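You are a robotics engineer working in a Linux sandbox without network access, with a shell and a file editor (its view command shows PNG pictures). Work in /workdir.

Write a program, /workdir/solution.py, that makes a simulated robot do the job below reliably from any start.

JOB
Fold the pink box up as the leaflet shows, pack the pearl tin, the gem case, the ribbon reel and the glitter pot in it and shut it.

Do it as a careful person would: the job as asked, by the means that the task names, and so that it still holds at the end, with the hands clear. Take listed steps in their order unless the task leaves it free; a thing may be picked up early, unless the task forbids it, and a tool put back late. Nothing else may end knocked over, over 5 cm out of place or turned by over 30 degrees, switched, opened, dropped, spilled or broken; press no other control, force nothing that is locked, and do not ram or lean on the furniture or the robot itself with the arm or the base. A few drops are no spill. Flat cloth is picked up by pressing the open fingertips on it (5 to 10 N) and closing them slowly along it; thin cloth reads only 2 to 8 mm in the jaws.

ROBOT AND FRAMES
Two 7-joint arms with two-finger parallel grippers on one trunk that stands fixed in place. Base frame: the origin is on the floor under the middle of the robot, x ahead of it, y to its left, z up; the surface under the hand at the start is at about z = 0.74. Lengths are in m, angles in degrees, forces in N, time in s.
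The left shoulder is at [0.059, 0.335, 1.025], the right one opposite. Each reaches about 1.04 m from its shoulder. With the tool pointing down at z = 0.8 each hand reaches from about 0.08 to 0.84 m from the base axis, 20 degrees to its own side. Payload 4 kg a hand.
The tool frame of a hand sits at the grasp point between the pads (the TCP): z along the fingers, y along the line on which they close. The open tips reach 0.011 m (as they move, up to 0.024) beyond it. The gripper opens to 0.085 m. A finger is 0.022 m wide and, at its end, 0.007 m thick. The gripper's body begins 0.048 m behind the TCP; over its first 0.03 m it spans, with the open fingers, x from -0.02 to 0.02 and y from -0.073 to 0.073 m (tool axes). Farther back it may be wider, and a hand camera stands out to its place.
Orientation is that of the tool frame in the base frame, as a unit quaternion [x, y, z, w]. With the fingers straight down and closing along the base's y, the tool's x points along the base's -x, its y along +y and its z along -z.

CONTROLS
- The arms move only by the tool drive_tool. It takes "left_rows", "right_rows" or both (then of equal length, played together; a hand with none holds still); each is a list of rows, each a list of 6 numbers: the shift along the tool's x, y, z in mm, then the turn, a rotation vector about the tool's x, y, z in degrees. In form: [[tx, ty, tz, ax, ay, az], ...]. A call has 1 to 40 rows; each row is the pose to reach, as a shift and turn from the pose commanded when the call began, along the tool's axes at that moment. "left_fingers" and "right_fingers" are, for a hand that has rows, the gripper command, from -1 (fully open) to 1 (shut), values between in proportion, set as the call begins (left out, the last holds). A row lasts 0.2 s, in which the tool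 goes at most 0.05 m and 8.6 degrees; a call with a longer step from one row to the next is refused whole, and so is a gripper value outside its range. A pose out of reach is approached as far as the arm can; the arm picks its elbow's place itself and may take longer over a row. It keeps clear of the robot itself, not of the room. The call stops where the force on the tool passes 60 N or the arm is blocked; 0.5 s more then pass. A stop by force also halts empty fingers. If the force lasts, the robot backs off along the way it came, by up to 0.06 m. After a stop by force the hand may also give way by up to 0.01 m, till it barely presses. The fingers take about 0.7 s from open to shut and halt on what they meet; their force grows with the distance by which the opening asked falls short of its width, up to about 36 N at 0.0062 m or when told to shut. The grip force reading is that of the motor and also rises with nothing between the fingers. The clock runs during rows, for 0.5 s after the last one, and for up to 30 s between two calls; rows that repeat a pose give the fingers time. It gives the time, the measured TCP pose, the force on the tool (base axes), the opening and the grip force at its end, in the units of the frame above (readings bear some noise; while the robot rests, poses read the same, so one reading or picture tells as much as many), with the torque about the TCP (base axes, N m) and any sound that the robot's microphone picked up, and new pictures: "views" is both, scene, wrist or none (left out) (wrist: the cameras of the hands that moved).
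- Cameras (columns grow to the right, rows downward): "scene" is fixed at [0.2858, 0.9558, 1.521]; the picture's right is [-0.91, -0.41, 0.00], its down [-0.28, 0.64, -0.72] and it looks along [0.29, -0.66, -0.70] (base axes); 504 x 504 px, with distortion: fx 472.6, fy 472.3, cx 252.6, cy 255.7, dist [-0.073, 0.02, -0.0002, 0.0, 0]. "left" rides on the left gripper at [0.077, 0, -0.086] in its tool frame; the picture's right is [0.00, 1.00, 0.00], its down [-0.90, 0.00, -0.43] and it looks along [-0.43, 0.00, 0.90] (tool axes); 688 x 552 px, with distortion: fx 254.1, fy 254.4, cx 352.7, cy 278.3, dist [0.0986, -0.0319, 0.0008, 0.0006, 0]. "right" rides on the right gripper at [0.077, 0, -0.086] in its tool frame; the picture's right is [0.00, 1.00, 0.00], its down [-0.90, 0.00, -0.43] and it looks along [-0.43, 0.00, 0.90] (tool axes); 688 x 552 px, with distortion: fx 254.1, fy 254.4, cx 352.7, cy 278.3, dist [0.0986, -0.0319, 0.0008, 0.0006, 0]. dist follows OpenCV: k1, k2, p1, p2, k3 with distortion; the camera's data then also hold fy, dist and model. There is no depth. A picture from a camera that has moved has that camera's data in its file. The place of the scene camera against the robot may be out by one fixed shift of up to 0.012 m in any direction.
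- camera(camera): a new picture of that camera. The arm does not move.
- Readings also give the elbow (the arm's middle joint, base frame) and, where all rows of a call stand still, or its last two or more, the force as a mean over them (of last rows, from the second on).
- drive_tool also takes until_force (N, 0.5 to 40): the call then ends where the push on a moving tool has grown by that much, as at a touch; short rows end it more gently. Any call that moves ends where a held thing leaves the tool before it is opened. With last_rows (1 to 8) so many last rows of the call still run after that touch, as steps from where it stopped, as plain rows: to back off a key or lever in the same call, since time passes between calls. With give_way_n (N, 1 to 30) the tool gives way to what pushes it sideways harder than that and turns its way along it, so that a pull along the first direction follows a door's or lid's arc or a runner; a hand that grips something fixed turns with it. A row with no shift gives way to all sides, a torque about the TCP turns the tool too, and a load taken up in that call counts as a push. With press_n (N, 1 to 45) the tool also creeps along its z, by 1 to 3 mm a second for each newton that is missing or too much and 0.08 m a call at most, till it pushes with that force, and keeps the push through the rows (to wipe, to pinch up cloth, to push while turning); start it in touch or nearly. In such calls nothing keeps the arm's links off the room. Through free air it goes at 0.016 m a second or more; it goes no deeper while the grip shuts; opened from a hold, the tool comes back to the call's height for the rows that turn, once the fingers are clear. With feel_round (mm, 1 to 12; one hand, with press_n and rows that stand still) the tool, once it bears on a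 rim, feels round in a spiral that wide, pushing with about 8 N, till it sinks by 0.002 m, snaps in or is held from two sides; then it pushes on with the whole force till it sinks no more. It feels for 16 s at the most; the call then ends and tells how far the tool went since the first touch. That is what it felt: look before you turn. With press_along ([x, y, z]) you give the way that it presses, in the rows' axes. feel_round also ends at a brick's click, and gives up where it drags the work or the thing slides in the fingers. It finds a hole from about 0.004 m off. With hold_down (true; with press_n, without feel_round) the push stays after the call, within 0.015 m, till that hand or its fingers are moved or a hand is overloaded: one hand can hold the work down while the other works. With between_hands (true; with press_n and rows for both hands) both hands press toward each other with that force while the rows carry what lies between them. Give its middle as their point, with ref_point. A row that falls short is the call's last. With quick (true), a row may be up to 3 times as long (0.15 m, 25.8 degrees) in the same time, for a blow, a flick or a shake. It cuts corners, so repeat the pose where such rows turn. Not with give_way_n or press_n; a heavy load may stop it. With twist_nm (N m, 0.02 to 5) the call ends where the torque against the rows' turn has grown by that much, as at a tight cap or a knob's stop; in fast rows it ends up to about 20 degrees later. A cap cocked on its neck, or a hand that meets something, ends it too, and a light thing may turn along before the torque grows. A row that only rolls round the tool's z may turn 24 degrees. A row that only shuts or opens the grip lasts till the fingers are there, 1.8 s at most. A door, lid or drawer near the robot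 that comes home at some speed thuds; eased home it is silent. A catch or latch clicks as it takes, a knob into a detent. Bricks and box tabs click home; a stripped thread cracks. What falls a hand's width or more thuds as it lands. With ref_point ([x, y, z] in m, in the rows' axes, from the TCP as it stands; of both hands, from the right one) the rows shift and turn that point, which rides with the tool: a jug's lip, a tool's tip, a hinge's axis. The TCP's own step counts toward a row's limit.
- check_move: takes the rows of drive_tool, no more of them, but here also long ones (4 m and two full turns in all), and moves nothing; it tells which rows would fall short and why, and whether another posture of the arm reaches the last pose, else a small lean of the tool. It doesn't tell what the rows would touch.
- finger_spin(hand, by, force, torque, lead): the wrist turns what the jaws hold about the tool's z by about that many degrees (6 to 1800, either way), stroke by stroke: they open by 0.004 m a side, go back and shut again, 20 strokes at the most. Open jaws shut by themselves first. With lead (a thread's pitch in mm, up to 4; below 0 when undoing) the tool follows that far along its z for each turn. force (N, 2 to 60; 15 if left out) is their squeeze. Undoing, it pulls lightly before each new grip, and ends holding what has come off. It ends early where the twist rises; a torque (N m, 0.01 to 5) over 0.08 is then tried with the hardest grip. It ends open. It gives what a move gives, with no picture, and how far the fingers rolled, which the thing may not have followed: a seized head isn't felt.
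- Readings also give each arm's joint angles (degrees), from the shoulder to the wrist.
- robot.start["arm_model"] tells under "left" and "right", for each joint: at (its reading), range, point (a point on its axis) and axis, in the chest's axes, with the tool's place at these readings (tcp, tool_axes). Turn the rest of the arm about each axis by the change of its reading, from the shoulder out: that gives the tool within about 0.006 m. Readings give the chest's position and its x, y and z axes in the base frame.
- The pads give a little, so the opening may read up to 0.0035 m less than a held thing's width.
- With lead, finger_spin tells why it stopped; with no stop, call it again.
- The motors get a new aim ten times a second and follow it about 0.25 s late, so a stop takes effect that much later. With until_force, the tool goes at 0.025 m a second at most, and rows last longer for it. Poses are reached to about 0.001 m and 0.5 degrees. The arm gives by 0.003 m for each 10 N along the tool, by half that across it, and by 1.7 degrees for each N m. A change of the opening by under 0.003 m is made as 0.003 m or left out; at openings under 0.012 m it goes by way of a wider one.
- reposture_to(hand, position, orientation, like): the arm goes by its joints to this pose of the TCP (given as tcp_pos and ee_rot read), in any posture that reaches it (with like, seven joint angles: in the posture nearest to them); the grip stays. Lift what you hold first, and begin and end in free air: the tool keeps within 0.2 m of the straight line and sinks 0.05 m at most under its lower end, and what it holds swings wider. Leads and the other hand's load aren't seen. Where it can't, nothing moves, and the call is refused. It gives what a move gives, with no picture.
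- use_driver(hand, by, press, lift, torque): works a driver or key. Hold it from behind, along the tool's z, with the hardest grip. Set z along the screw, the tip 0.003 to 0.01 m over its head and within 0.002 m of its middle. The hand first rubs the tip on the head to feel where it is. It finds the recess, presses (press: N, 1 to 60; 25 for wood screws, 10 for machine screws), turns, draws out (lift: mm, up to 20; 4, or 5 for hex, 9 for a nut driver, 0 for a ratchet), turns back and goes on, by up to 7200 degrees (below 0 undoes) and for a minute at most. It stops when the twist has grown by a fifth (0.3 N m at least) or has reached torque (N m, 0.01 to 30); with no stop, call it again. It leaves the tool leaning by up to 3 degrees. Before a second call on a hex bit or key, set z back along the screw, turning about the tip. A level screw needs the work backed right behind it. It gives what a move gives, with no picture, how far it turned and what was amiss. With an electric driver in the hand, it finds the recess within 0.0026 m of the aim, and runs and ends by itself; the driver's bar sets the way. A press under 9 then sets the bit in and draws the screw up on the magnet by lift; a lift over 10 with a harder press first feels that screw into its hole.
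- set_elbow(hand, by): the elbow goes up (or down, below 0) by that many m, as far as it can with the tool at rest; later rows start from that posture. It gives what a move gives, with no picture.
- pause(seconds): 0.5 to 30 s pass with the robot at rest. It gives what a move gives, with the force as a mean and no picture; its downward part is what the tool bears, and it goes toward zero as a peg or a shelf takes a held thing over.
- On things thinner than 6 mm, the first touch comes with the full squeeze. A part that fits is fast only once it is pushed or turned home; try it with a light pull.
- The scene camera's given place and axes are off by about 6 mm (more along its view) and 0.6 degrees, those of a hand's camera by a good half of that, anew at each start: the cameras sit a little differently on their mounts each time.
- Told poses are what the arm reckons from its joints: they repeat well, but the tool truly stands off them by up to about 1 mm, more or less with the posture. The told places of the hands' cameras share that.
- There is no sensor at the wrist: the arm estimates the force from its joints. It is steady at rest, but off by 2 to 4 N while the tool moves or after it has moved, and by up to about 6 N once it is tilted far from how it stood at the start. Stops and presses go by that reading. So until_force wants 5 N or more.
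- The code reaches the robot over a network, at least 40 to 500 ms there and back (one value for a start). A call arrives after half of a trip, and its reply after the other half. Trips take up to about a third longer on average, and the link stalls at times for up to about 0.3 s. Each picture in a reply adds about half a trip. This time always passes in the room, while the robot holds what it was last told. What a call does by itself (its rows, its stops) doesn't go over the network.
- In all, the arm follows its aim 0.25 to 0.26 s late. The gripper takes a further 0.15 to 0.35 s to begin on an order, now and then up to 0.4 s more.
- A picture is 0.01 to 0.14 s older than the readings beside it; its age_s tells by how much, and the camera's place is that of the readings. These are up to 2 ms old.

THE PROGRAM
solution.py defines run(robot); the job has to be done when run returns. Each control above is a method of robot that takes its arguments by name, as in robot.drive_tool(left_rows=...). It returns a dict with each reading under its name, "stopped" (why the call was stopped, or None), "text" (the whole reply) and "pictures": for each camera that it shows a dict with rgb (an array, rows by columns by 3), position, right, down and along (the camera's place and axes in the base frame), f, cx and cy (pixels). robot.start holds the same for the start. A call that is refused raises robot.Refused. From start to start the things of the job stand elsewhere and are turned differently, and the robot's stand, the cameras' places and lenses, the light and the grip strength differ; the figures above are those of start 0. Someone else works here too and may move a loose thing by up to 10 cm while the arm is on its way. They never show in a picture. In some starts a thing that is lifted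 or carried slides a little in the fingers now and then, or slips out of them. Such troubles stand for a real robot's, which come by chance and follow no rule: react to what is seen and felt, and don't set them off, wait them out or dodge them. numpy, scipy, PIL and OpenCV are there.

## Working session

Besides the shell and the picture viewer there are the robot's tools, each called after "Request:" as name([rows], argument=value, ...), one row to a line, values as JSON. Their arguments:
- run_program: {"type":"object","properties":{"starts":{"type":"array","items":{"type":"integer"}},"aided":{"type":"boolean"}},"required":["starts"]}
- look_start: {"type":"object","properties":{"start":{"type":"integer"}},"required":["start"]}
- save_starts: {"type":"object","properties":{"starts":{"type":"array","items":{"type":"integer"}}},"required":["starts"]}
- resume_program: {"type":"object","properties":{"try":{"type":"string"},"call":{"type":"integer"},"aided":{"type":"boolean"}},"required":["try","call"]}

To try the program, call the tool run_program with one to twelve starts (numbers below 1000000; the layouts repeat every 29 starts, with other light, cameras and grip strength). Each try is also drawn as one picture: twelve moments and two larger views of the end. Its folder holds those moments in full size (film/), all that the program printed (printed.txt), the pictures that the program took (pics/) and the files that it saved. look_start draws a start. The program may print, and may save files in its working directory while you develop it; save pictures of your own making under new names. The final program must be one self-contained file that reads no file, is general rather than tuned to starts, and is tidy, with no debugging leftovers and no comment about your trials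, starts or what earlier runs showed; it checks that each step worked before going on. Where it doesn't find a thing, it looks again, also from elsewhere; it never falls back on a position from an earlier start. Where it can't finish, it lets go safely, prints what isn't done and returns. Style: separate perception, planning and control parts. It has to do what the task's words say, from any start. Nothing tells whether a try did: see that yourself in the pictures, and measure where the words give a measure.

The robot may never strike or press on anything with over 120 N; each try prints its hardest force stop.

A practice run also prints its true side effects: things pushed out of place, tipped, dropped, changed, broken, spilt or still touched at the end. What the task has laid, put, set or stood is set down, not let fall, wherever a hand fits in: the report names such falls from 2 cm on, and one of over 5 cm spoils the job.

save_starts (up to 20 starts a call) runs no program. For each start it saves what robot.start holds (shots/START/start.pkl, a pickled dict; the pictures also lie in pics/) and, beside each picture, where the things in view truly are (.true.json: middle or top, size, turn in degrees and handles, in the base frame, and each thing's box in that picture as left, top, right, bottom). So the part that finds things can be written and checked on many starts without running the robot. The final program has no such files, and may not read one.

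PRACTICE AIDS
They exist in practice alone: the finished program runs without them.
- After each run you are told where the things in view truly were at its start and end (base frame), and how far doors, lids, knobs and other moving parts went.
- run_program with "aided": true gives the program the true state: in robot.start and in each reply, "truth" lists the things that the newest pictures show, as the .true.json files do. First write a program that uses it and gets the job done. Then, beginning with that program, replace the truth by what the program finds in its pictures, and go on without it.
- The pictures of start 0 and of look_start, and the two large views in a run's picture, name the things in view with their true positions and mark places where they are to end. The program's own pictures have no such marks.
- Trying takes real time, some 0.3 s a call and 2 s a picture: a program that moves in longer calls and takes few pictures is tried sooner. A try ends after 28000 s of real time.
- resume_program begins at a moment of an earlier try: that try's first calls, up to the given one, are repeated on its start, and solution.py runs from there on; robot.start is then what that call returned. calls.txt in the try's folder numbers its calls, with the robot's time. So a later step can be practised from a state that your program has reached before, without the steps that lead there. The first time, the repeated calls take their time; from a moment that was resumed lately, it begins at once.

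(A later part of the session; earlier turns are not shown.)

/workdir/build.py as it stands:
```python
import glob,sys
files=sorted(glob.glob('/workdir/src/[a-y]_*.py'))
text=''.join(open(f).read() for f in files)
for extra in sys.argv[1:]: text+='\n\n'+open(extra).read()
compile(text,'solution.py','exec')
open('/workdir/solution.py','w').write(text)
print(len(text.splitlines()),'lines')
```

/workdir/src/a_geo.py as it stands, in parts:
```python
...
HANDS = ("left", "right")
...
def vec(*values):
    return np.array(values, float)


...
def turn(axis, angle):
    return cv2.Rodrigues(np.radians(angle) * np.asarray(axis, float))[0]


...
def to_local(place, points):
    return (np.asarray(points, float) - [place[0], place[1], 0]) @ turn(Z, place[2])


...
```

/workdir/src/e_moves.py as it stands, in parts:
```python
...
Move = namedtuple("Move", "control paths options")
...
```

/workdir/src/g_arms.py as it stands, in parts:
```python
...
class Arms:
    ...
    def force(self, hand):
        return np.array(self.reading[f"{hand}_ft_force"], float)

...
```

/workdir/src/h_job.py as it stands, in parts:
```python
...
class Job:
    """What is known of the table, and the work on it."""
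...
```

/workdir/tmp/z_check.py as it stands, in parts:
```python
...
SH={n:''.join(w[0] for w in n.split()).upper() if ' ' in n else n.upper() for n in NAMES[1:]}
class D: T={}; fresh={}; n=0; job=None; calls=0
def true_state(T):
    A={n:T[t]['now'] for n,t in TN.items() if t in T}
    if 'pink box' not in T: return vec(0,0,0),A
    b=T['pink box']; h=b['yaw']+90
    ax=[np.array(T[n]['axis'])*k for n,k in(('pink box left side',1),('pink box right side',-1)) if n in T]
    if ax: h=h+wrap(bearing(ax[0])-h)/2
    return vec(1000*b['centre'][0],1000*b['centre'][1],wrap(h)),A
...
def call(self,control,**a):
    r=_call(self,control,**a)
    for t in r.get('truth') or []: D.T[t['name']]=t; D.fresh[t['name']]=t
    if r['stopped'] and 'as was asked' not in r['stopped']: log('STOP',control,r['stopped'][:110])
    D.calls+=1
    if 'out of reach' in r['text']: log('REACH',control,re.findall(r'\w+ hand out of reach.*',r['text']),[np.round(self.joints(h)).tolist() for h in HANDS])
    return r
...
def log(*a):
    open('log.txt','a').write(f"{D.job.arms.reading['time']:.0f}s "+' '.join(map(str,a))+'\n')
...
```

```bash
cd /workdir; cat src/g_arms.py src/f_place.py
```

```text
# ===================================================================================== control

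FULL_OPENING = 85.0


class OutOfReach(Trouble):
    """An arm cannot follow its path from the posture that it is in."""


def subdivide(starts, paths, step):
    """Rows along paths that are played together, none longer than `step` or turning too far."""
    rows = {hand: [starts[hand]] for hand in paths}
    for vias in zip(*paths.values()):
        legs = [(rows[hand], rows[hand][-1], via) for hand, via in zip(paths, vias)]
        need = max(max(np.linalg.norm(b[0] - a[0]) / step, angle_between(a[1], b[1]) / (8 if step > 20 else 6))
                   for _, a, b in legs)
        count = max(int(np.ceil(need - 1e-3)), 1)
        for row, a, b in legs:
            swing = Rotation.from_matrix(b[1] @ a[1].T).as_rotvec()
            row += [(a[0] + part * (b[0] - a[0]), cv2.Rodrigues(part * swing)[0] @ a[1])
                    for part in np.arange(1, count + 1) / count]
    return {hand: row[1:] for hand, row in rows.items()}


class Arms:
    """Moves the hands through world poses and keeps the latest readings."""

    def __init__(self, robot):
        self.robot, self.reading, self.clicks = robot, dict(robot.start), 0
        self.opening = {hand: self.width(hand) for hand in HANDS}
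        self.load = dict.fromkeys(HANDS, 0.0)
        self.aim = {hand: self.tcp(hand) for hand in HANDS}

    def call(self, control, **arguments):
        try:
            reply = getattr(self.robot, control)(**arguments)
        except self.robot.Refused as refusal:
            raise Trouble(f"{control} was refused: {refusal}")
        self.reading.update(reply)
        self.clicks += sum(line.count("click") for line in reply["text"].splitlines() if "heard" in line)
        return reply

    def width(self, hand):
        return 1000 * self.reading[f"{hand}_grip_width"]

    def force(self, hand):
        return np.array(self.reading[f"{hand}_ft_force"], float)

    def joints(self, hand):
        return np.array(self.reading[f"{hand}_joint angles"], float)

    def elbow(self, hand):
        return 1000 * np.array(self.reading[f"{hand}_elbow"], float) - TABLE

    def tcp(self, hand):
        return (1000 * np.array(self.reading[f"{hand}_tcp_pos"], float) - TABLE,
                Rotation.from_quat(self.reading[f"{hand}_ee_rot"]).as_matrix())

    def reach(self, hand):
        return fingertip_reach(max(self.opening[hand], self.load[hand]))

    def pose(self, hand):
        return backed(self.tcp(hand), -self.reach(hand))

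    def balls(self, hand):
        """Balls that cover a hand and its arm, as they stand."""
        balls, elbow = hand_balls(*self.pose(hand)), self.elbow(hand)
        arm = np.vstack([np.linspace(elbow, end, 6) for end in (balls[-1, :3], SHOULDER * [1, SIGN[hand], 1])])
        return np.vstack([balls, np.c_[arm, np.full(len(arm), 60.0)]])

    def sync(self, *hands):
        """Take the measured poses for the commanded ones."""
        self.aim.update({hand: self.tcp(hand) for hand in hands})

    def relative(self, hand, poses):
        origin, axes = self.aim[hand]
        return [np.r_[(p - origin) @ axes, Rotation.from_matrix(axes.T @ r).as_rotvec(degrees=True)].tolist()
                for p, r in poses]

    def drive(self, paths, step=30, openings=None, **options):
        """Drive along the paths; True if the move ended early at a touch that was asked for."""
        self.opening.update(openings or {})
        self.load.update({hand: 0.0 for hand in HANDS if self.opening[hand] > 0})
        options.update({f"{hand}_fingers": float(1 - 2 * min(opening / FULL_OPENING, 1))
                        for hand, opening in (openings or {}).items()})
        rows = {hand: [backed(pose, self.reach(hand)) for pose in path] for hand, path in paths.items()}
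        for _ in range(20):
            rows = subdivide(self.aim, rows, step)
            turned = np.max([[angle_between(self.aim[hand][1], r) for _, r in row] for hand, row in rows.items()], 0)
            count = min(40, np.argmax(np.r_[turned, 180] > 160))
            reply = self.call("drive_tool", **options,
                              **{f"{hand}_rows": self.relative(hand, row[:count]) for hand, row in rows.items()})
            self.aim.update({hand: row[count - 1] for hand, row in rows.items()})
            options = {key: value for key, value in options.items() if not key.endswith("fingers")}
            count = self.rows_done(reply, list(rows), count)
            if count is None:
                return True
            rows = {hand: row[count:] for hand, row in rows.items()}
            if not any(rows.values()):
                return False
        raise Trouble("a move makes no headway")

    def rows_done(self, reply, hands, count):
        """How many rows of a call need no repeating; None after a touch."""
        stop = reply["stopped"] or ""
        short = re.search(r"(\w+) hand out of reach.*row (\d+): .*short by ([\d.]+) m and ([\d.]+) deg", reply["text"])
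        if stop:
            self.sync(*hands)
            if "as was asked" in stop:
                return None
            if "held thing left" in stop and not any(self.load[hand] for hand in hands):
                return max(int(re.search(r"row (\d+)", stop)[1]) - 2, 0)
            raise (OutOfReach if "robot's body" in stop else Trouble)(stop.split(";")[0])
        if short:
            self.sync(*hands)
            if float(short[3]) > 0.008 or float(short[4]) > 6:
                raise OutOfReach(short[0])
            return int(short[2])
        return count

    def roll_angle(self, hand):
        """What the last joint would read here with the arm in its standard posture."""
        measured = self.joints(hand)[6]
        return measured + wrap(arm_posture(hand, *self.pose(hand))[0][6] - measured)

    def roll_for(self, poses):
        """Roll the hands where they are, as the poses will need it, and put strayed elbows back."""
        turns = {hand: SIGN[hand] * (np.clip(arm_posture(hand, *pose)[0][6], -160, 160) - self.roll_angle(hand))
                 for hand, pose in poses.items()}
        most = max(abs(angle) for angle in turns.values())
        calls = int(np.ceil(most / 170)) if most > 30 else 0
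        for _ in range(calls):
            count = int(np.ceil(most / calls / 22))
            self.call("drive_tool", **{f"{hand}_rows": [[0, 0, 0, 0, 0, float(angle * (i + 1) / count / calls)]
                                                        for i in range(count)] for hand, angle in turns.items()})
        self.sync(*poses)
        for hand in poses:
            self.restore_elbow(hand)

    def restore_elbow(self, hand):
        if np.linalg.norm(self.elbow(hand) - arm_posture(hand, *self.pose(hand))[1]) > 60:
            with suppress(Trouble):
                self.reposture(hand, self.pose(hand), self.roll_angle(hand))

    def reposture(self, hand, pose, roll=None):
        """Go to a pose by the joints, into the standard posture."""
        joints, (tcp, axes) = arm_posture(hand, *pose)[0], backed(pose, self.reach(hand))
        joints[6] = joints[6] if roll is None else roll
        self.call("reposture_to", hand=hand, position=((tcp + TABLE) / 1000).tolist(),
                  orientation=Rotation.from_matrix(axes).as_quat().tolist(), like=joints.tolist())
        self.sync(hand)

    def straighten(self, paths):
        """Go to a pose in free air and put a strayed elbow back there."""
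        self.drive(paths)
        self.restore_elbow(*paths)

    def travel(self, paths, openings=None):
        """From high over the table to the paths' ends."""
        self.roll_for({hand: path[-1] for hand, path in paths.items()})
        try:
            self.drive(paths, 40, openings)
        except OutOfReach:
            for hand, path in paths.items():
                self.reposture(hand, path[-1])
        self.sync(*paths)

    def come_back(self, poses):
        """Go to poses high over the table, and only there roll the hands."""
        try:
            self.drive({hand: [with_roll(hand, pose, np.clip(self.roll_angle(hand), -150, 150))]
                        for hand, pose in poses.items()}, 40, dict.fromkeys(poses, 0))
        except Trouble:
            self.withdraw(170)
        self.travel({hand: [pose] for hand, pose in poses.items()})

    def grip(self, paths, width):
        """Shut the fingers on a thing of a known width."""
        (hand, (pose,)), = paths.items()
        self.load[hand] = width
        self.drive({hand: [pose] * 4}, openings={hand: 0})
        self.check_grip(hand)

    def check_grip(self, hand):
        if not max(self.load[hand] - 5, 1) < self.width(hand) < self.load[hand] + 3:
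            raise Trouble(f"the {hand} fingers stand at {self.width(hand):.0f} mm and do not hold what they should")

    def hold_down(self, paths, force):
        """Set the fingertips down and keep them pressing."""
        (hand, (pose,)), = paths.items()
        self.drive(paths)
        self.drive({hand: [pose] * 4}, press_n=force, press_along=(-Z @ pose[1]).tolist(), hold_down=True)
        self.sync(hand)

    def let_go(self, paths):
        """End a press by rising straight up, then go on."""
        hand, = paths
        self.sync(hand)
        pose = self.pose(hand)
        self.drive({hand: [raised(pose, pose[0][2] + 40)]}, 20)
        self.sync(hand)
        self.drive(paths)

    def dwell(self, _, seconds):
        if seconds:
            self.call("pause", seconds=seconds)

    def withdraw(self, height):
        """Open what grips, and draw both hands out along their fingers and up to a height."""
        for hand in HANDS:
            self.sync(hand)
            pose, self.load[hand] = self.pose(hand), 0.0
            if pose[0][2] < height - 5:
                if self.width(hand) > 1.5:
                    self.drive({hand: [pose] * 3}, openings={hand: max(self.width(hand) + 8, 20)})
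                self.let_go({hand: [raised(backed(pose, 40), max(height, pose[0][2] + 40))]})


# ------------------------------------------------------------------- room for the arms and the box

SHOULDER = vec(59, 335, 285)
UPPER_ARM, FOREARM, WRIST_TO_TIP = 420.8, 314.3, 333.5
SWIVEL = 18
TRUNK_FRONT, ARM_GAP = 30, 120
HAND_BALLS = np.array([(0, 0, -12, 14), (0, 0, -40, 18), (0, 36, -82, 28), (0, -36, -82, 28), (0, 0, -125, 46),
                       (80, 0, -122, 30), (0, 0, -185, 48), (61, 22, -205, 32), (61, -22, -205, 32),
                       (0, 0, -260, 48), (0, 0, -333, 55)], float)


def hand_balls(tip, axes):
    """Balls (x, y, z, radius) that cover a hand."""
    centres = tip[..., None, :] + HAND_BALLS[:, :3] @ np.swapaxes(axes, -1, -2)
    return np.concatenate([centres, np.broadcast_to(HAND_BALLS[:, 3:], centres.shape[:-1] + (1,))], -1)


def arm_posture(hand, tip, axes):
    """Joint angles, elbow and wrist that reach a world pose with the elbow up and a little outward."""
    s = SIGN[hand]
    shoulder, wrist = SHOULDER * [1, s, 1], tip - WRIST_TO_TIP * axes[..., 2]
    line = unit(wrist - shoulder)
    span = np.clip(np.linalg.norm(wrist - shoulder, axis=-1, keepdims=True), 120, UPPER_ARM + FOREARM - 1)
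    up = unit(Z - line * line[..., 2:])
    along = (UPPER_ARM ** 2 - FOREARM ** 2 + span ** 2) / (2 * span)
    elbow = shoulder + along * line + np.sqrt(UPPER_ARM ** 2 - along ** 2) * (
        cosd(SWIVEL) * up + s * sind(SWIVEL) * np.cross(up, line))
    links = [np.broadcast_to(Z, elbow.shape), unit(elbow - shoulder), unit(wrist - elbow), axes[..., 2]]
    pivots = [unit(np.cross(a, b)) for a, b in zip(links, links[1:])] + [-axes[..., 1]]
    joints = [-s * bearing(links[1])]
    for i in range(3):
        joints.append(np.degrees(np.arccos(np.clip(dot(links[i], links[i + 1]), -1, 1))))
        joints.append(s * np.degrees(np.arctan2(dot(np.cross(pivots[i], pivots[i + 1]), links[i + 1]),
                                                dot(pivots[i], pivots[i + 1]))))
    return np.stack(joints, -1), elbow, wrist


def world_pose(place, pose):
    """A pose of the box frame in the world, for one place or many."""
    place = np.asarray(place, float)
    tip = to_world(place, pose[0][None])[..., 0, :]
    return tip, np.swapaxes(to_world(place * [0, 0, 1], pose[1].T), -1, -2)


class Room:
    """What stands on the table besides the box, and the table's near edge."""

    def __init__(self, tray, easel, edge):
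        self.tray, self.easel, self.edge = tray, easel, edge

    def tray_gap(self, points):
        x, y, z = np.moveaxis(to_local(self.tray, points), -1, 0)
        return np.maximum(np.maximum(np.abs(x), np.abs(y)) - TRAY_HALF, z - TRAY_FLOOR - SUPPLY_HEIGHT)

    def easel_gap(self, points):
        x, y, z = np.moveaxis(to_local(self.easel, points), -1, 0)
        run, _, rise = unit(EASEL_TOP)
        return np.max([z * run - x * rise, np.abs(y - EASEL_WIDTH / 2) - EASEL_WIDTH / 2,
                       z - EASEL_TOP[2], x - 2 * EASEL_TOP[0]], 0)

    def overhang(self, places):
        return self.edge - to_world(places, at_height(PANELS["base"].outline, 0))[..., 0].min(-1)

    def box_strain(self, places, angles):
        """By how many mm the box at each place falls short of a safe distance from things."""
        rim = box_points(angles, 40)
        rim = rim[np.unique(np.round(rim / 12), axis=0, return_index=True)[1]]
        points = to_world(places, rim)
        return np.max([12 - self.tray_gap(points).min(1), 22 - self.easel_gap(points).min(1),
                       self.overhang(places) / 4, (130 - points[..., 0].min(1)) / 2, np.zeros(len(places))], 0)

    def arm_strain(self, hand, tip, axes, last_roll=0):
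        """How far poses overstep the arm's limits or safe distances, points along the arm, and the wrist's roll."""
        joints, elbow, wrist = arm_posture(hand, tip, axes)
        balls, roll = hand_balls(tip, axes), last_roll + wrap(joints[..., 6] - last_roll)
        span = np.linalg.norm(wrist - SHOULDER * [1, SIGN[hand], 1], axis=-1)
        strain = np.max([span - 715, joints[..., 3] - 138, joints[..., 5] - 108, np.abs(roll) - 166,
                         TRUNK_FRONT - wrist[..., 0],
                         8 - (self.tray_gap(balls[..., :3]) - balls[..., 3]).min(-1),
                         20 - (self.easel_gap(balls[..., :3]) - balls[..., 3]).min(-1), np.zeros(span.shape)], 0)
        shoulder = SHOULDER * [1, SIGN[hand], 1]
        line = [elbow + part * (end - elbow) for end in (shoulder, wrist) for part in (0.3, 0.65, 1)]
        line += [elbow, wrist + 80 * axes[..., 2]]
        return strain, np.stack(line, -2), roll

    def plan_strain(self, plan, places):
        """The worst strain of a plan's poses with the box at each place."""
        worst, lines, last, rolls = np.zeros(len(places)), {}, {}, dict.fromkeys(HANDS, 0)
        for move in (move for phase in plan.values() for move in phase):
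            for hand, path in move.paths.items():
                for pose in path:
                    if hand in last and np.linalg.norm(pose[0] - last[hand][0]) < 25 \
                            and angle_between(pose[1], last[hand][1]) < 10:
                        continue
                    strain, lines[hand], rolls[hand] = self.arm_strain(hand, *world_pose(places, pose), rolls[hand])
                    worst, last[hand] = np.maximum(worst, strain), pose
                    if len(lines) == 2:
                        gaps = np.linalg.norm(lines["left"][:, :, None] - lines["right"][:, None], axis=-1)
                        worst = np.maximum(worst, (ARM_GAP - gaps.min((1, 2))) / 2)
        return worst


def look_poses(room, place, height):
    """World poses from which the two cameras see the box slantwise from opposite sides."""
    heading = place[2] if abs(place[2]) < 25 else 0
    focus = np.clip(to_world(place, 55 * X), [380, -30, 0], [530, 240, 0])
    poses = {}
    for hand, s in SIGN.items():
        outward = heading + 90 * s
        tips = focus + 100 * toward(outward) + height * Z - lattice([0, 30, 60, 90], [0], [0])
        axes = tool(outward, 25, outward)
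        gaps = room.easel_gap(hand_balls(tips, axes)[:, 0, :3])
        poses[hand] = (tips[np.argmax(np.minimum(gaps, 70))], axes)
    return poses


def survey_poses(place):
    """Three pairs of world poses over the blank, the cameras a quarter turn farther round in each."""
    middle = np.clip(to_world(place, 55 * X), [400, -20, 0], [490, 220, 0])
    return [{hand: (middle + 140 * s * Y + 265 * Z, tool(180 + s * azimuth)) for hand, s in SIGN.items()}
            for azimuth in (90, 180, 255)]


def packing_view(place, tray, viewpoint):
    """One of several world poses from which the right camera sees the tray and the inside of the box."""
    share, ahead, height = ((0.6, 0, 170), (0.3, -20, 200), (0.9, -60, 210), (0.9, 70, 210))[viewpoint % 4]
    return vec(*(share * tray + (1 - share) * place)[:2], height) + ahead * X, tool(0)


def grip_heading(room, place, angles, name, spots):
    """The hand's heading in the box frame for taking a supply, clear of the box, the tray and the others."""
    supply, spot = SUPPLIES[name], spots[name]
    if supply.length > supply.width:
        return (spot[2] - place[2] + 90) % 180 - 90
    rim = outline_points(rectangle(-TRAY_HALF, -TRAY_HALF, TRAY_HALF, TRAY_HALF), 6)[0]
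    around = np.vstack([to_world(place, box_points(angles, 8)), to_world(room.tray, at_height(rim, TRAY_RIM - 7))]
                       + [to_world(other, at_height(supply_pattern(SUPPLIES[key])[0], 14))
                          for key, other in spots.items() if key != name])
    finger = supply.width / 2 + 11
    half = np.array([(7, finger, -4, 5), (-7, finger, -4, 5), (0, 46, -45, 14), (0, 55, -80, 20), (80, 0, -122, 30)])
    balls = np.vstack([half, half * [1, -1, 1, 1]])

    def clearance(heading):
        centres = foot_of(place, room.tray, spot) + 7.5 * Z + balls[:, :3] @ tool(place[2] + heading).T
        return min(np.min(np.linalg.norm(centres[:, None] - around, axis=2) - balls[:, 3:]), 6)

    return max(sorted(range(-90, 91, 15), key=abs), key=clearance)


def park_pose(hand):
    return vec(360, 60 + 350 * SIGN[hand], 240), tool(60 * SIGN[hand])


def with_roll(hand, pose, roll):
    """The pose turned about the tool's own axis so that the last joint reads `roll`."""
    return pose[0], pose[1] @ turn(Z, SIGN[hand] * (roll - arm_posture(hand, *pose)[0][6]))


Slide = namedtuple("Slide", "hand pose route")


def plan_slide(room, place, angles, plans):
    """Slide the box by a side wall to where the first plan, and as far as may be the later ones, have room."""
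    def line(start, low, high, step):
        return start + step * np.arange(np.floor(min(low - start, 0) / step), np.ceil(max(high - start, 0) / step) + 1)

    axes = [line(place[0], 330, 620, 15), line(place[1], -40, 380, 15), line(place[2], -40, 40, 5)]
    places = lattice(*axes)
    start = np.argmin(np.abs(places - place).sum(1))
    box = room.box_strain(places, angles)

    ends = np.flatnonzero((np.abs(places[:, 2]) < 31) & (box < box.min() + 6))
    cost = 20 * (room.plan_strain(plans[0], places[ends]) + box[ends])
    ends, cost = ends[cost < cost.min() + 100], cost[cost < cost.min() + 100]
    cost += np.abs(places[ends, 2] + 5) / 8
    for rank, plan in enumerate(plans[1:]):
        cost += np.minimum(room.plan_strain(plan, places[ends]), 10) * 0.8 ** rank

    index = np.arange(len(places)).reshape([len(axis) for axis in axes])
    links = []
    for shift in lattice([-1, 0, 1], [-1, 0, 1], [-1, 0, 1])[14:].astype(int):
        a = index[tuple(slice(max(-d, 0), n - max(d, 0)) for d, n in zip(shift, index.shape))]
        b = index[tuple(slice(max(d, 0), n - max(-d, 0)) for d, n in zip(shift, index.shape))]
        links.append((a.ravel(), b.ravel(), np.full(a.size, np.linalg.norm(shift))))
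    a, b, length = (np.concatenate(part) for part in zip(*links))

    best = (np.inf, None)
    for side in (side for side in HANDS if angles.get(f"{side} side", 0) > 60):
        for hand, camera in ((hand, camera) for hand in HANDS for camera in (0, 180)):
            pose = wall_grip(side, angles, camera)
            strain, _, roll = room.arm_strain(hand, *world_pose(place, pose))
            if strain > 8:
                continue
            strain = np.maximum(box, room.arm_strain(hand, *world_pose(places, pose), roll)[0])
            toll = np.where(strain > max(10, strain[start] + 1), 1e4, 0.15 + strain ** 2 / 20)
            graph = sparse.csr_matrix((length * (toll[a] + toll[b]) / 2, (a, b)), (len(places), len(places)))
            distance, previous = dijkstra(graph, False, start, return_predecessors=True)
            total = cost + distance[ends] + (camera != 0) + (hand != side)
            if total.min() < min(best[0], 4e3):
                route = [ends[np.argmin(total)]]
                while route[-1] != start:
                    route.append(previous[route[-1]])
                best = (total.min(), Slide(hand, pose, places[route[::-1]]))
    return best[1]


def plan_first_side(room, place, side, angles):
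    """The way to fold up a side that suits the blank where it lies, and its strain."""
    plans = [plan_side(side, angles, mover, camera_turn, holder_turn)
             for camera_turn in (0, 180) for holder_turn in (0, 90, -90) for mover in (side, OTHER[side])]
    strains = [room.plan_strain(plan, place[None])[0] + 0.2 * rank for rank, plan in enumerate(plans)]
    return plans[np.argmin(strains)], min(strains)
```

```bash
cd /workdir; cat src/c_find.py src/d_track.py
```

```text
# --------------------------------------------------------------------------------- the box

NAMES = list(PANELS)
MEASURED = [name for name in NAMES[1:] if name not in FRONT[1:]]
PANEL_BOUNDS = np.array([half_planes(panel.outline) for panel in PANELS.values()], np.float32)


def panel_at(flat_points):
    """Index of the panel on which each point of the flat blank lies, or -1."""
    within = (at_height(flat_points, 1) @ PANEL_BOUNDS.transpose(0, 2, 1)).min(2) > 0
    return np.where(within.any(0), within.argmax(0), -1)


def blank_rim():
    """Sample points on every panel's rim: panel, point, inward normal, and the hinge it lies on or 0."""
    parts = []
    for index, (name, panel) in enumerate(PANELS.items()):
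        points, inward = outline_points(panel.outline, 11)
        beyond = panel_at(points - 0.3 * inward)
        hinge = [0 if other in (-1, index) else max(index, other) for other in beyond]
        parts.append((np.full(len(points), index), at_height(points, 0), at_height(inward, 0), np.array(hinge)))
    return [np.concatenate(part) for part in zip(*parts)]


RIM_PANEL, RIM_POINT, RIM_INWARD, RIM_HINGE = blank_rim()


class Shape:
    """The box as it is folded by some angles, in the box frame."""

    def __init__(self, angles):
        frames = panel_frames(angles).values()
        self.axes, self.shifts = np.array([f[0] for f in frames]), np.array([f[1] for f in frames])
        self.folds = np.array([angles.get(name, 0) for name in NAMES])

    def fold(self, panels, flat_points):
        return np.einsum("nij,nj->ni", self.axes[panels], flat_points) + self.shifts[panels]

    def first_panel(self, eye, points, margin=0.0):
        """Index of the first panel on the line from the eye to each point, or -1."""
        start = np.einsum("pji,pj->pi", self.axes, eye - self.shifts)[:, :, None].astype(np.float32)
        rays = self.axes.transpose(0, 2, 1).astype(np.float32) @ (points - eye).T.astype(np.float32)
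        part = -start[:, 2] / np.where(np.abs(rays[:, 2]) < 1e-6, 1e-6, rays[:, 2])
        hits = start + part[:, None] * rays
        hits[:, 2] = 1
        inside = ((PANEL_BOUNDS @ hits).min(1) > -margin) & (part > 0) & (part < 1)
        return np.where(inside.any(0), np.where(inside, part, 1).argmin(0), -1)

    def hides(self, eye, points, margin=0.0):
        return self.first_panel(eye, points, margin) >= 0

    def edges(self, view, place):
        """The edges of card faces that a view shows: panels, flat points, pixels and outward normals."""
        eye = to_local(place, view.position)
        face = np.sign(dot(self.axes[:, :, 2], eye - self.shifts))[RIM_PANEL]
        flat = RIM_POINT + face[:, None] * Z * CARD / 2
        points, inner = self.fold(RIM_PANEL, flat), self.fold(RIM_PANEL, flat + 3 * RIM_INWARD)
        keep = (RIM_HINGE == 0) | ((face < 0) & (self.folds[RIM_HINGE] > 30))
        keep &= ~self.hides(eye, points) & ~self.hides(eye, inner) & view.shows(to_world(place, points))
        beside = self.fold(RIM_PANEL, flat + np.cross(RIM_INWARD, Z))
        pixels, inner, beside = (view.project(to_world(place, p[keep])) for p in (points, inner, beside))
        normals = unit(beside - pixels) @ [[0, 1], [-1, 0]]
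        return RIM_PANEL[keep], flat[keep], pixels, normals * np.where(dot(normals, inner - pixels) > 0, -1, 1)[:, None]


def edge_support(views, place, angles):
    """The share of the model's edges at which the pictures have an edge."""
    shape, found = Shape(angles), [np.zeros(10)]
    for view in views:
        _, _, pixels, outward = shape.edges(view, place)
        if len(pixels):
            found.append(np.clip((view.edge_drops(pixels, outward, vec(-1, 0, 1)).max(1) - 8) / 30, 0, 1))
    return np.concatenate(found).mean()


def nearest_edges(view, place, shape, reach):
    """Model edge points, each with the pixel and normal of the picture's edge within reach of it."""
    panels, flat, pixels, outward = shape.edges(view, place)
    if not len(panels):
        return panels, flat, pixels, outward
    offsets = np.arange(-reach, reach + 0.1, 0.5)
    drops = view.edge_drops(pixels, outward, offsets)
    best = np.argmax(drops * np.exp(-0.5 * (offsets / reach) ** 2), 1)
    peak = drops[np.arange(len(best)), best][:, None]
    weights = np.maximum(drops - 0.6 * peak, 0) * (np.abs(offsets - offsets[best][:, None]) <= 1.5) + 1e-9
    found = pixels + outward * (weights @ offsets / weights.sum(1))[:, None]
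    keep = (peak[:, 0] > 18) & (best > 0) & (best < len(offsets) - 1)
    return panels[keep], flat[keep], found[keep], outward[keep]


def fit_box(views, place, angles, mounts=None):
    """Refine the box's place and folds on the pictures' edges, and the cameras' mounts if given."""
    hinges, cameras = [name for name in angles if name in MEASURED], list(mounts or {})
    prior = np.r_[place, [angles[name] for name in hinges], np.zeros(6 * len(cameras))]
    spread = np.r_[30, 30, 10, np.full(len(hinges), 4), np.tile([2, 2, 2, 0.25, 0.25, 0.25], len(cameras))]

    def unpack(values):
        mounted = dict(zip(cameras, values[3 + len(hinges):].reshape(-1, 6)))
        for view in views:
            if view.camera in mounted:
                view.remount(mounted[view.camera])
        return values[:3], {**angles, **dict(zip(hinges, values[3:]))}, mounted

    def misfit(values, pairs):
        where, folds, _ = unpack(values)
        shape = Shape(folds)
        gaps = [dot(view.project(to_world(where, shape.fold(panels, flat))) - pixels, outward)
                for view, (panels, flat, pixels, outward) in zip(views, pairs)]
        overbent = [10 * max(folds[name] - STOPS.get(name, 180), 0) for name in hinges]
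        return np.concatenate(gaps + [(values - prior) / spread, overbent])

    values = np.concatenate([prior[:3 + len(hinges)]] + [mounts[camera] for camera in cameras])
    for reach in (9, 5, 3):
        where, folds, _ = unpack(values)
        pairs = [nearest_edges(view, where, Shape(folds), reach) for view in views]
        values = least_squares(misfit, values, args=(pairs,), loss="cauchy", f_scale=reach / 4,
                               x_scale=spread, max_nfev=8).x
    where, folds, mounted = unpack(values)
    if mounts:
        mounts.update(mounted)
    return where, folds, edge_support(views, where, folds)


def search_box(views, place, angles, spans):
    """Where the card's colour best matches the box's shape, within spans around a place."""
    shape, clues = Shape(angles), []
    cut = np.flatnonzero(RIM_HINGE == 0)[::2]
    card, beyond = (shape.fold(RIM_PANEL[cut], RIM_POINT[cut] + band * RIM_INWARD[cut]) for band in (8, -8))
    for view in views:
        eye = to_local(place, view.position)
        on_table = eye + (beyond - eye) * (eye[2] / np.maximum(eye[2] - beyond[:, 2:], 1))
        bare = beyond[~shape.hides(eye, on_table, 3)]
        weights = np.r_[np.ones(len(card)), np.full(len(bare), -len(card) / max(len(bare), 1))]
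        clues.append((view, view.evidence("card"), np.vstack([card, bare]), weights))
    return search(clues, place, spans, 10, 4)[0]


class Tones:
    """What views show along sight lines to the table around the box: card or not, and how light."""

    def __init__(self, views, place):
        grid = to_world(place, at_height(lattice(np.arange(-260, 400, 4.5), np.arange(-230, 230, 4.5)), 0))
        self.samples = []
        for view in views:
            points = grid[view.shows(grid)]
            if len(points):
                card, light = (view.sample(image, view.project(points)[None])[0]
                               for image in (view.evidence("any card"), np.log(view.tint()[0])))
                self.samples.append((view.position, points, (card + 1) / 2, light))

    def mismatch(self, place, angles):
        """The count of sight lines that belie the box's outline or the even shade of each panel."""
        shape, total = Shape(angles), 0
        for eye, points, card, light in self.samples:
            panels = shape.first_panel(to_local(place, eye), to_local(place, points), 0.5)
            total += card[panels < 0].sum()
            for index in np.unique(panels[panels >= 0]):
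                on = panels == index
                total += np.maximum(1 - card[on], np.minimum(2 * np.abs(light[on] - np.median(light[on])), 0.7)).sum()
        return total

    def scan(self, place, angles, usual):
        """Set the hinges one by one to the nearby angles that fit best, the usual ones where it makes no odds."""
        for name in (name for name in MEASURED if name in usual):
            for span, step in ((28, 7), (4, 2)):
                trials = np.clip(angles[name] + np.arange(-span, span + 1, step),
                                 -45 if "ear" in name else 0, STOPS.get(name, 180))
                costs = [self.mismatch(place, {**angles, name: a}) + min(abs(a - usual[name]), 20) for a in trials]
                angles = {**angles, name: trials[np.argmin(costs)]}
        return angles


def best_place(views, tones, place, guesses):
    """The box's place, be it the last known one or one nearby, with its folds as in one of the guesses."""
    fits = [(fit_box(views, start, angles)[0], angles)
            for angles in guesses for start in (place, search_box(views, place, angles, (120, 120, 32)))]
    return min(fits, key=lambda fit: tones.mismatch(*fit))[0]


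def track_box(views, place, angles, usual):
    """The box's place and folds after work that usually leaves some hinges at the given angles."""
    guesses = [{**angles, **{name: part * angle + (1 - part) * angles.get(name, 0) for name, angle in usual.items()}}
               for part in ((1, 0.5, 0) if usual else (1,))]
    tones = Tones(views, place)
    place = best_place(views, tones, place, guesses)
    fits = []
    for guess in guesses:
        scanned = tones.scan(place, guess, usual)
        where, fitted, quality = fit_box(views, place, scanned)
        fits.append((tones.mismatch(where, fitted) / (quality + 0.01), where,
                     {**scanned, **{name: fitted[name] for name in usual if "ear" not in name}}, quality))
    return min(fits, key=lambda fit: fit[0])[1:]


def has_moved(views, place, angles):
    tones = Tones(views, place)
    now = best_place(views, tones, place, [angles])
    corners = at_height(PANELS["base"].outline, 0)
    return (np.abs(to_world(now, corners) - to_world(place, corners)).max() > 5
            and tones.mismatch(now, angles) < 0.9 * tones.mismatch(place, angles))


# ---------------------------------------------------------------------- the things around it

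def rectangle(x0, y0, x1, y1):
    return [(x0, y0), (x1, y0), (x1, y1), (x0, y1)]


def border_clue(view, kind, outline, spacing, band, place_points):
    """A clue that a kind of surface lies just inside an outline and not outside it."""
    points, inward = outline_points(outline, spacing)
    return (view, view.evidence(kind), place_points(np.vstack([points + band * inward, points - band * inward])),
            np.repeat([1.0, -1.0], len(points)))


def find_tray(views):
    """The black tray's place, sought around the purple gem case, with the evidence for it."""
    top = at_height(lattice([-20, 0, 20], [-20, 0, 20]), TRAY_FLOOR + SUPPLY_HEIGHT)
    gem, _ = search([(view, (view.evidence("purple") + view.open) / 2, top, np.ones(len(top))) for view in views],
                    vec(520, 0, 0), (300, 500, 0), 10, 1, rounds=1)
    outline = rectangle(-TRAY_HALF, -TRAY_HALF, TRAY_HALF, TRAY_HALF)
    clues = [border_clue(view, kind, outline, 25, band, lambda points: at_height(points, TRAY_RIM / 2))
             for view in views if view.shows(gem[None])[0] for kind, band in (("dark", 13), ("dark side", 7))]
    return search(clues, gem, (80, 80, 45), 10, 7.5)


def find_easel(views):
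    """The easel's place, from its sheet's border and the row of pink drawings at its foot."""
    def on_sheet(points):
        return points[:, :1] * Y + points[:, 1:] * unit(EASEL_TOP)

    outline = rectangle(0, 0, EASEL_WIDTH, np.linalg.norm(EASEL_TOP))
    drawings = np.vstack([lattice([55, 82, 110], [28, 50, 72]), lattice([205, 230, 255, 350, 375], [45, 62])])
    margins = np.vstack([lattice([20, 148, 305], [25, 50, 75]), lattice(np.arange(30, 420, 60), [97])])
    clues = []
    for view in views:
        _, evidence, points, weights = border_clue(view, "dark side", outline, 40, 7, on_sheet)
        clues += [(view, evidence, points, -weights),
                  (view, view.evidence("pink"), on_sheet(np.vstack([drawings, margins])),
                   np.r_[np.ones(len(drawings)), np.full(len(margins), -len(drawings) / len(margins))])]
    return search(clues, vec(670, 400, 0), (260, 240, 32), 12, 4)


def find_table_edge(views, beyond):
    """The x of the table's near edge: the farthest long, straight step in colour short of `beyond`."""
    xs, ys = np.arange(120, beyond, 3.0), np.arange(-100, 420, 10.0)
    maps = [(view, np.log(view.rgb + 10), view.evidence("card")) for view in views]
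    best = np.zeros(len(xs))
    for slant in np.arange(-0.09, 0.091, 0.015):
        points = at_height(lattice(xs, ys), 0)
        points[:, 0] += slant * (points[:, 1] - 150)
        steps, seen = 0, 0
        for view, colours, card in maps:
            pixels = np.array([view.project(points + shift * X) for shift in (-5, 5)])
            near, far = view.sample(colours, pixels)
            shown = (view.sample(card, pixels)[1] < -0.5) & view.shows(points - 8 * X)
            change = np.maximum((far - near).mean(1), 2 * (far - near) @ [-1, 0, 1])
            steps, seen = steps + shown * np.clip(change / 0.3, -1, 1), seen + shown
        best = np.maximum(best, steps.reshape(len(xs), -1).sum(1) / (seen.reshape(len(xs), -1).sum(1) + 15))
    clear = xs[best > max(0.25, 0.55 * best.max())]
    return clear.max() - 5 if len(clear) else beyond


# ---------------------------------------------------------------------------- the supplies

def supply_pattern(supply):
    """Points on the rims of a supply's top and label with their inward normals, and points of its colour."""
    if supply.length == supply.width:
        circle = np.array([toward(azimuth)[:2] for azimuth in range(0, 360, 10)])
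        outlines, coloured = [circle * supply.width / 2, circle * supply.label / 2], np.vstack([10 * circle, 19 * circle])
    else:
        corners = np.array(rectangle(-0.5, -0.5, 0.5, 0.5))
        outlines, coloured = [corners * (supply.length, supply.width), corners * supply.label], lattice(
            [-25, -21, 21, 25], np.arange(-16, 17, 4))
    rims, inward = (np.vstack(part) for part in zip(*(outline_points(outline, 1.5) for outline in outlines)))
    return rims, inward, coloured


def mean_over(image, offsets, weights):
    """For each cell of an image, the weighted mean of the cells at some offsets from it."""
    kernel = np.zeros((81, 81), np.float32)
    np.add.at(kernel, tuple(np.round(offsets + 40).astype(int).T), weights / len(offsets))
    return cv2.filter2D(image, -1, kernel, borderType=cv2.BORDER_CONSTANT)


def match_supply(view, name, centre, span, headings, preference):
    """The best place for a supply within a span of a centre, and how well its rims show there."""
    supply, cells = SUPPLIES[name], np.arange(-span - 40, span + 41)
    points = at_height(lattice(centre[0] + cells, centre[1] + cells), TRAY_FLOOR + SUPPLY_HEIGHT)
    pixels = view.project(points).reshape(len(cells), len(cells), 2)
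    light, red, blue = (view.sample(image, pixels) for image in view.tint())
    seen = view.sample(view.open, pixels) > 0.99
    slopes = np.array(np.gradient(cv2.GaussianBlur(np.log(light + 0.3), (0, 0), 1)))
    slopes *= seen / np.sqrt((slopes ** 2).sum(0) + 0.02 ** 2)
    colour = np.float32(ramp(np.hypot(red - supply.tint[0], blue - supply.tint[1]), 0.25, 0.08) * seen)
    colour = np.where(view.sample(view.rgb, pixels).max(2) > 240, np.maximum(colour, 0), colour)
    bonus, pattern, found = preference(points).reshape(seen.shape), supply_pattern(supply), []
    for heading in headings if supply.length > supply.width else [0]:
        rims, inward, coloured = (part @ turn(Z, heading)[:2, :2].T for part in pattern)
        rim = sum(mean_over(slope, rims, normal) for slope, normal in zip(slopes, inward.T))
        tinted = mean_over(colour, coloured, 1.0)
        score = rim + 0.3 * tinted + bonus - (tinted < -0.3)
        cell = np.argmax(score)
        found.append((score.flat[cell], vec(*points[cell, :2], heading), rim.flat[cell] * (tinted.flat[cell] > -0.3)))
    return max(found, key=lambda entry: entry[0])[1:]


def find_supply(view, name, centre, span, box, tray, preference=lambda points: 0 * points[:, 0]):
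    """A supply's place, with the heading of its long side, or None."""
    rough, _ = match_supply(view, name, centre, span, np.arange(0, 180, 30), preference)
    spot, rim = match_supply(view, name, rough, 5, rough[2] + np.arange(-21, 22, 1.5), preference)
    lower = TRAY_FLOOR - foot_of(box, tray, spot)[2]
    spot[:2] += (spot - view.position)[:2] * lower / (view.position[2] - TRAY_FLOOR - SUPPLY_HEIGHT)
    return spot if rim > (0.55 if span > 20 else 0.4) else None


def rim_lightness(view, spot):
    """How light the rim of a round top is beside its label."""
    rings = [[vec(*spot[:2], TRAY_FLOOR + SUPPLY_HEIGHT) + radius * toward(azimuth) for azimuth in range(0, 360, 10)]
             for radius in (23.5, 19)]
    rim, label = np.median(view.sample(view.rgb[..., 1], view.project(np.array(rings))), 1)
    return rim / (label + 1)


def find_supplies(view, box, tray):
    """The places of the supplies that show; the two that look alike are told apart by their slots or rims."""
    spots = {}

    def preference(name, points):
        def near(spot, distance):
            return np.hypot(*(points[:, :2] - spot[:2]).T) < distance

        slots = sum(near(to_world(box, vec(*supply.slot, 0)), 18) * (0.2 if other == name else -0.2)
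                    for other, supply in SUPPLIES.items())
        return slots - sum(2 * near(spot, 25) for spot in spots.values())

    for name in sorted(SUPPLIES, key=lambda name: -np.hypot(*SUPPLIES[name].tint)):
        spot = find_supply(view, name, 0.6 * tray + 0.4 * box, 310, box, tray, partial(preference, name))
        if spot is not None:
            spots[name] = spot
    alike = [name for name in ("pearl tin", "ribbon reel") if name in spots and not is_packed(box, spots[name])]
    return {**spots, **dict(zip(alike, sorted((spots[name] for name in alike), key=partial(rim_lightness, view))))}


def is_packed(box, spot):
    return np.all(np.abs(to_local(box, vec(*spot[:2], 0))[:2]) < [65, 80])


def foot_of(box, tray, spot):
    """The middle of the foot of a supply that stands on the tray, in the box or on the table."""
    on_tray = np.abs(to_local(tray, vec(*spot[:2], 0))).max() < TRAY_HALF
    return vec(*spot[:2], TRAY_FLOOR if on_tray else CARD * is_packed(box, spot))
```

```bash
cd /workdir; cat tmp/z_check.py; echo ------; cat tmp/z_trace.py; echo -----; cat tmp/mkres.py; echo ----; export OMP_NUM_THREADS=1; time python3 tmp/mock.py 9 | tail -20
```

```text
import pickle,os
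TN={n:'pink box '+n.replace('wing','lid wing').replace('flap','lid flap') for n in NAMES[1:]}
SH={n:''.join(w[0] for w in n.split()).upper() if ' ' in n else n.upper() for n in NAMES[1:]}
class D: T={}; fresh={}; n=0; job=None; calls=0
def true_state(T):
    A={n:T[t]['now'] for n,t in TN.items() if t in T}
    if 'pink box' not in T: return vec(0,0,0),A
    b=T['pink box']; h=b['yaw']+90
    ax=[np.array(T[n]['axis'])*k for n,k in(('pink box left side',1),('pink box right side',-1)) if n in T]
    if ax: h=h+wrap(bearing(ax[0])-h)/2
    return vec(1000*b['centre'][0],1000*b['centre'][1],wrap(h)),A
_call=Arms.call
def call(self,control,**a):
    r=_call(self,control,**a)
    for t in r.get('truth') or []: D.T[t['name']]=t; D.fresh[t['name']]=t
    if r['stopped'] and 'as was asked' not in r['stopped']: log('STOP',control,r['stopped'][:110])
    D.calls+=1
    if 'out of reach' in r['text']: log('REACH',control,re.findall(r'\w+ hand out of reach.*',r['text']),[np.round(self.joints(h)).tolist() for h in HANDS])
    return r
Arms.call=call
def log(*a):
    open('log.txt','a').write(f"{D.job.arms.reading['time']:.0f}s "+' '.join(map(str,a))+'\n')
_view=Job.view
def view(self,camera,picture=None):
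    D.job=self
    picture=picture or self.arms.call("camera",camera=camera)["pictures"][camera]
    v=_view(self,camera,picture)
    v.rec=dict(camera=camera,picture={**picture,'rgb':cv2.imencode('.png',np.asarray(picture['rgb']))[1]},opening=self.arms.width(camera) if camera in HANDS else None,mount=self.mounts[camera].copy(),blockers=v.blockers)
    return v
Job.view=view
def record(kind,views,**k):
    D.n+=1; pickle.dump(dict(kind=kind,views=[v.rec for v in views],T=dict(D.T),fresh=list(D.fresh),time=D.job.arms.reading['time'],**k),open(f'rec{D.n:03d}_{kind}.pkl','wb')); D.fresh={}
_track,_moved,_supplies,_supply,_tray=track_box,has_moved,find_supplies,find_supply,find_tray
def track_box(views,place,angles,usual):
    record('look',views,place=place,angles=dict(angles),changed=dict(usual))
    p,A,q=_track(views,place,angles,usual); tp,tA=true_state(D.T)
    log(D.n,'look',np.round(p).astype(int),'err',np.round(p-tp,1) if D.T else '','q%.2f'%q,' '.join(f"{SH[n]} {A[n]:.0f}/{tA.get(n,999):.0f}" for n in usual),'clicks %d'%D.job.arms.clicks if 'inner wall' in usual else '')
    return p,A,q
def has_moved(views,place,angles):
    record('glance',views,place=place,angles=dict(angles))
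    m=_moved(views,place,angles); tp,_=true_state(D.T)
    if m or (D.T and np.abs(tp-place).max()>4): log(D.n,'glance moved',m,np.round(tp-place,1))
    return m
def find_supplies(view,box,tray):
    record('supply',[view],place=box,angles=dict(D.job.angles),tray=tray)
    D.inner=True; S=_supplies(view,box,tray); D.inner=False
    log(D.n,'supplies',' '.join(n[:3]+(str(np.round(to_local(box,vec(*S[n][:2],0))[:2]).astype(int))+('e%.0f'%np.linalg.norm(S[n][:2]-1000*np.array(D.T[n]['centre'][:2])) if n in D.T else '') if n in S else ' NONE') for n in SUPPLIES))
    return S
def find_supply(view,name,centre,span,box,tray,*a):
    s=_supply(view,name,centre,span,box,tray,*a)
    if not D.inner:
        record('near',[view],name=name,centre=centre,tray=tray,box=box,span=span)
        log(D.n,'near',span,name,None if s is None else np.round(s[:2]-(1000*np.array(D.T[name]['centre'][:2]) if name in D.T else centre[:2]),1))
    return s
def find_tray(views):
    record('survey',views); r=_tray(views); D.trayq=r[1]; return r
_survey=Job.survey
def survey(self):
    _survey(self); p,_=true_state(D.T); r=self.room; t=D.T.get('supplies tray')
    log('survey',np.round(self.place),'err',np.round(self.place-p,1),'tray',np.round(r.tray),'q%.2f'%D.trayq,'err',t and np.round(r.tray[:2]-1000*np.array(t['centre'][:2])),'easel',np.round(r.easel),'edge',r.edge)
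Job.survey=survey
_carry=Job.carry_out
def carry_out(self,step,later):
    r=self.room
    open('states.txt','a').write(repr((D.calls,step.title,self.place.tolist(),{k:float(v) for k,v in self.angles.items()},(r.tray.tolist(),r.easel.tolist(),float(r.edge)),{k:v.tolist() for k,v in self.mounts.items()}))+'\n')
    _carry(self,step,later)
Job.carry_out=carry_out
_print=print
def print(*a): _print(*a); log('PRINT',*a)
------
_perform=Job.perform
def perform(self,moves):
    t=False
    for m in moves:
        t=_perform(self,[m])
        if TRACE(self):
            self.arms.call('camera',camera='scene'); tp,tA=true_state(D.T)
            log('  ',m.control,list(m.paths),'box',np.round(to_local(self.place,vec(*tp[:2],0))[:2],1),round(tp[2]-self.place[2],1),' '.join(f"{SH[n]} {tA.get(n,999):.0f}" for n in WATCH),*[np.round(self.arms.force(h)@turn(Z,self.place[2])).astype(int) for h in HANDS])
    return t
Job.perform=perform
TRACE=lambda job: True
WATCH=['back wall','lid','flap','left wing','right wing','right side']
-----
# usage: mkres.py RUNDIR 'title part' [nsteps] -> tmp/z_res.py ; prints call number
import sys
st=[eval(l) for l in open(sys.argv[1]+'/states.txt')]
s=[x for x in st if sys.argv[2] in x[1]][0]
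n=int(sys.argv[3]) if len(sys.argv)>3 else 99
open('tmp/z_res.py','w').write(f'''
STATE={s!r}
def run(robot):
    job=Job(robot); D.job=job; D.calls=STATE[0]; D.inner=False
    job.place=vec(*STATE[2]); job.angles=dict(STATE[3]); job.room=Room(vec(*STATE[4][0]),vec(*STATE[4][1]),STATE[4][2]); job.mounts={{k:vec(*v) for k,v in STATE[5].items()}}
    job.arms.opening={{h:0.0 if job.arms.width(h)<2 else job.arms.width(h) for h in HANDS}}
    steps=list_steps(job); i=[k for k,s in enumerate(steps) if s.title==STATE[1]][0]
    for k in range(i,min(len(steps),i+{n})): job.carry_out(steps[k],steps[k+1:])
''')
print('call',s[0],s[1])
----
206 [517. 119.  -4.] ['front wall', 'inner wall']
254 [517. 119.  -4.] ['front wall', 'wall top', 'inner wall']
288 [517. 119.  -4.] ['left back ear']
321 [517. 119.  -4.] ['right back ear']
343 [397. 134.   1.] []
374 [397. 134.   1.] ['left wing']
405 [397. 134.   1.] ['right wing']
431 [397. 134.   1.] ['flap']
488 [397. 134.   1.] ['back wall']
heading pearl tin 0
heading pearl tin 0
heading gem case -28
heading gem case -28
heading ribbon reel 0
heading ribbon reel 0
heading glitter pot 0
heading glitter pot 0
587 [397. 134.   1.] []
649 [397. 134.   1.] ['back wall', 'lid', 'flap']
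303 calls 649.1999999999999
real	0m6.432s
user	0m5.817s
sys	0m0.575s
```

```bash
cd /workdir; ls runs | tail -15; ls runs/065_start75 | head -20; tail -22 runs/065_start75/log.txt; cat runs/065_start75/states.txt | tail -1
```

```text
062_start41
063_start30
064_start30
065_start71
065_start73
065_start74
065_start75
065_start76
065_start77
065_start78
065_start79
065_start80
065_start81
065_start82
065_start83
calls.txt
film
film.png
log.txt
pics
printed.txt
rec001_survey.pkl
rec002_look.pkl
rec003_glance.pkl
rec004_look.pkl
rec005_glance.pkl
rec006_look.pkl
rec007_glance.pkl
rec008_look.pkl
rec009_glance.pkl
rec010_look.pkl
rec011_glance.pkl
rec012_look.pkl
rec013_glance.pkl
rec014_look.pkl
777s PRINT gem case: dropped on purpose
782s 42 supplies pea[29 31]e2 gem[   3 -323]e1 rib[-101 -237]e2 gli[-105 -319]e2
790s 43 near 12 gem case [-1.4  0.8]
795s 44 near 30 gem case None
812s 46 supplies pea[29 31]e2 gem[ 28 -38]e2 rib[-101 -237]e2 gli[-105 -319]e2
816s 47 near 12 ribbon reel [ 0.6 -0.2]
821s 48 near 30 ribbon reel [-1.4 -0.2]
835s 50 supplies pea[29 31]e2 gem[ 28 -38]e2 rib[-30  31]e1 gli[-105 -319]e2
840s 51 near 12 glitter pot [-0.4  1.8]
845s 52 near 30 glitter pot [-0.4 -0.2]
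860s 54 supplies pea[29 31]e2 gem[ 28 -38]e2 rib[-31  31]e2 gli[-31 -38]e1
870s 55 look [400 163   3] err [-0.8  0.   0.2] q0.62  
939s 57 look [401 166   5] err [ 0.6  0.1 -0.4] q0.54 BW 55/52 LID 49/53 FLAP 69/16 
955s 58 glance moved True [  6.4 -18.1  -1.4]
955s PRINT shut the lid: the box has been moved
967s 59 look [408 145   4] err [ 0.2  1.  -0.1] q0.58 BW 53/52 LID 51/53 FLAP 44/26 
985s 60 glance moved False [  1.8 -10.   -2.8]
999s 61 look [382 144  -8] err [-0.9  0.6 -0.6] q0.57  
1071s 63 look [384 145  -4] err [-0.3 -0.6 -0.6] q0.56 BW 52/52 LID 56/57 FLAP 55/49 
1129s STOP drive_tool stopped in row 3 (left hand): the held thing left the tool; the commanded pose is now the measured one
1151s 65 look [386 150  -2] err [-0.1 -0.6 -0.1] q0.59 BW 54/52 LID 59/61 FLAP 51/44 
1151s PRINT Giving up: it does not come right. Not done: shut the lid
(446, 'shut the lid', [400.2341471193014, 163.00040291117034, 3.164772434062503], {'left side': 87.41058373728873, 'left front ear': 64.5, 'left back ear': 106.0, 'right side': 87.64224317971816, 'right front ear': 65.0, 'right back ear': 102.0, 'front wall': 90.38215793109953, 'inner wall': 92.0, 'tabs': 2.0, 'wall top': 86.0, 'left wing': 100.54644217949156, 'right wing': 100.0260628419548, 'flap': 47.19205695636764, 'back wall': 40.20493280136164, 'packed': 1.0}, ([357.6, -124.0, 1.8000000000000114], [707.92, 356.8, 3.3600000000000136], 196.0), {'scene': [0.643654784430118, 0.35121686474126385, 1.0595660218014382, -1.1726477940715168, -0.15656075980366957, -0.6082697754857314], 'left': [-2.3718421854481324, 0.5456558473301178, 1.5434302026632707, -0.07863499688882856, 0.16023716845562963, 0.07926922490404872], 'right': [0.2982069893576374, 1.883878789696415, 0.25126734772636383, 0.05994683389257613, -0.016425126496550962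, -0.16748425628026253]})
```

```bash
cd /workdir; cat > tmp/z_trace.py <<'EOF'
_perform=Job.perform
D.tracing=False; D.k=0
def note(self,label):
    self.arms.call('camera',camera='scene'); tp,tA=true_state(D.T)
    log('  ',label,'box',np.round(to_local(self.place,vec(*tp[:2],0))[:2],1),round(tp[2]-self.place[2],1),' '.join(f"{SH[n]} {tA.get(n,999):.0f}" for n in WATCH),*[np.round(self.arms.force(h)@turn(Z,self.place[2])).astype(int) for h in HANDS])
def perform(self,moves):
    t=False
    for m in moves:
        if D.tracing and len(m.paths)==2 and m.control=='drive' and len(m.paths['left'])>1:
            for i in range(len(m.paths['left'])):
                t=_perform(self,[Move('drive',{h:p[i:i+1] for h,p in m.paths.items()},m.options)]); note(self,f'via{i}')
            continue
        t=_perform(self,[m])
        if D.tracing: note(self,m.control+' '+'+'.join(m.paths))
    return t
Job.perform=perform
_shut=Job.shut
def shut(self,plan):
    D.tracing=True
    try: _shut(self,plan)
    finally: D.tracing=False
Job.shut=shut
WATCH=['back wall','lid','flap','left wing','right wing','front wall']
EOF
python3 tmp/mkres.py runs/065_start75 'shut' 1; sed -i 's/for k in range(i,min(len(steps),i+1)): job.carry_out(steps\[k\],steps\[k+1:\])/job.shut(steps[i].plan(job.angles)); job.look({n:u for n,(u,_) in steps[i].leaves.items()})/' tmp/z_res.py; tail -3 tmp/z_res.py; python3 build.py tmp/z_check.py tmp/z_trace.py tmp/z_res.py
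```

```text
call 446 shut the lid
    job.arms.opening={h:0.0 if job.arms.width(h)<2 else job.arms.width(h) for h in HANDS}
    steps=list_steps(job); i=[k for k,s in enumerate(steps) if s.title==STATE[1]][0]
    job.shut(steps[i].plan(job.angles)); job.look({n:u for n,(u,_) in steps[i].leaves.items()})
1808 lines
```

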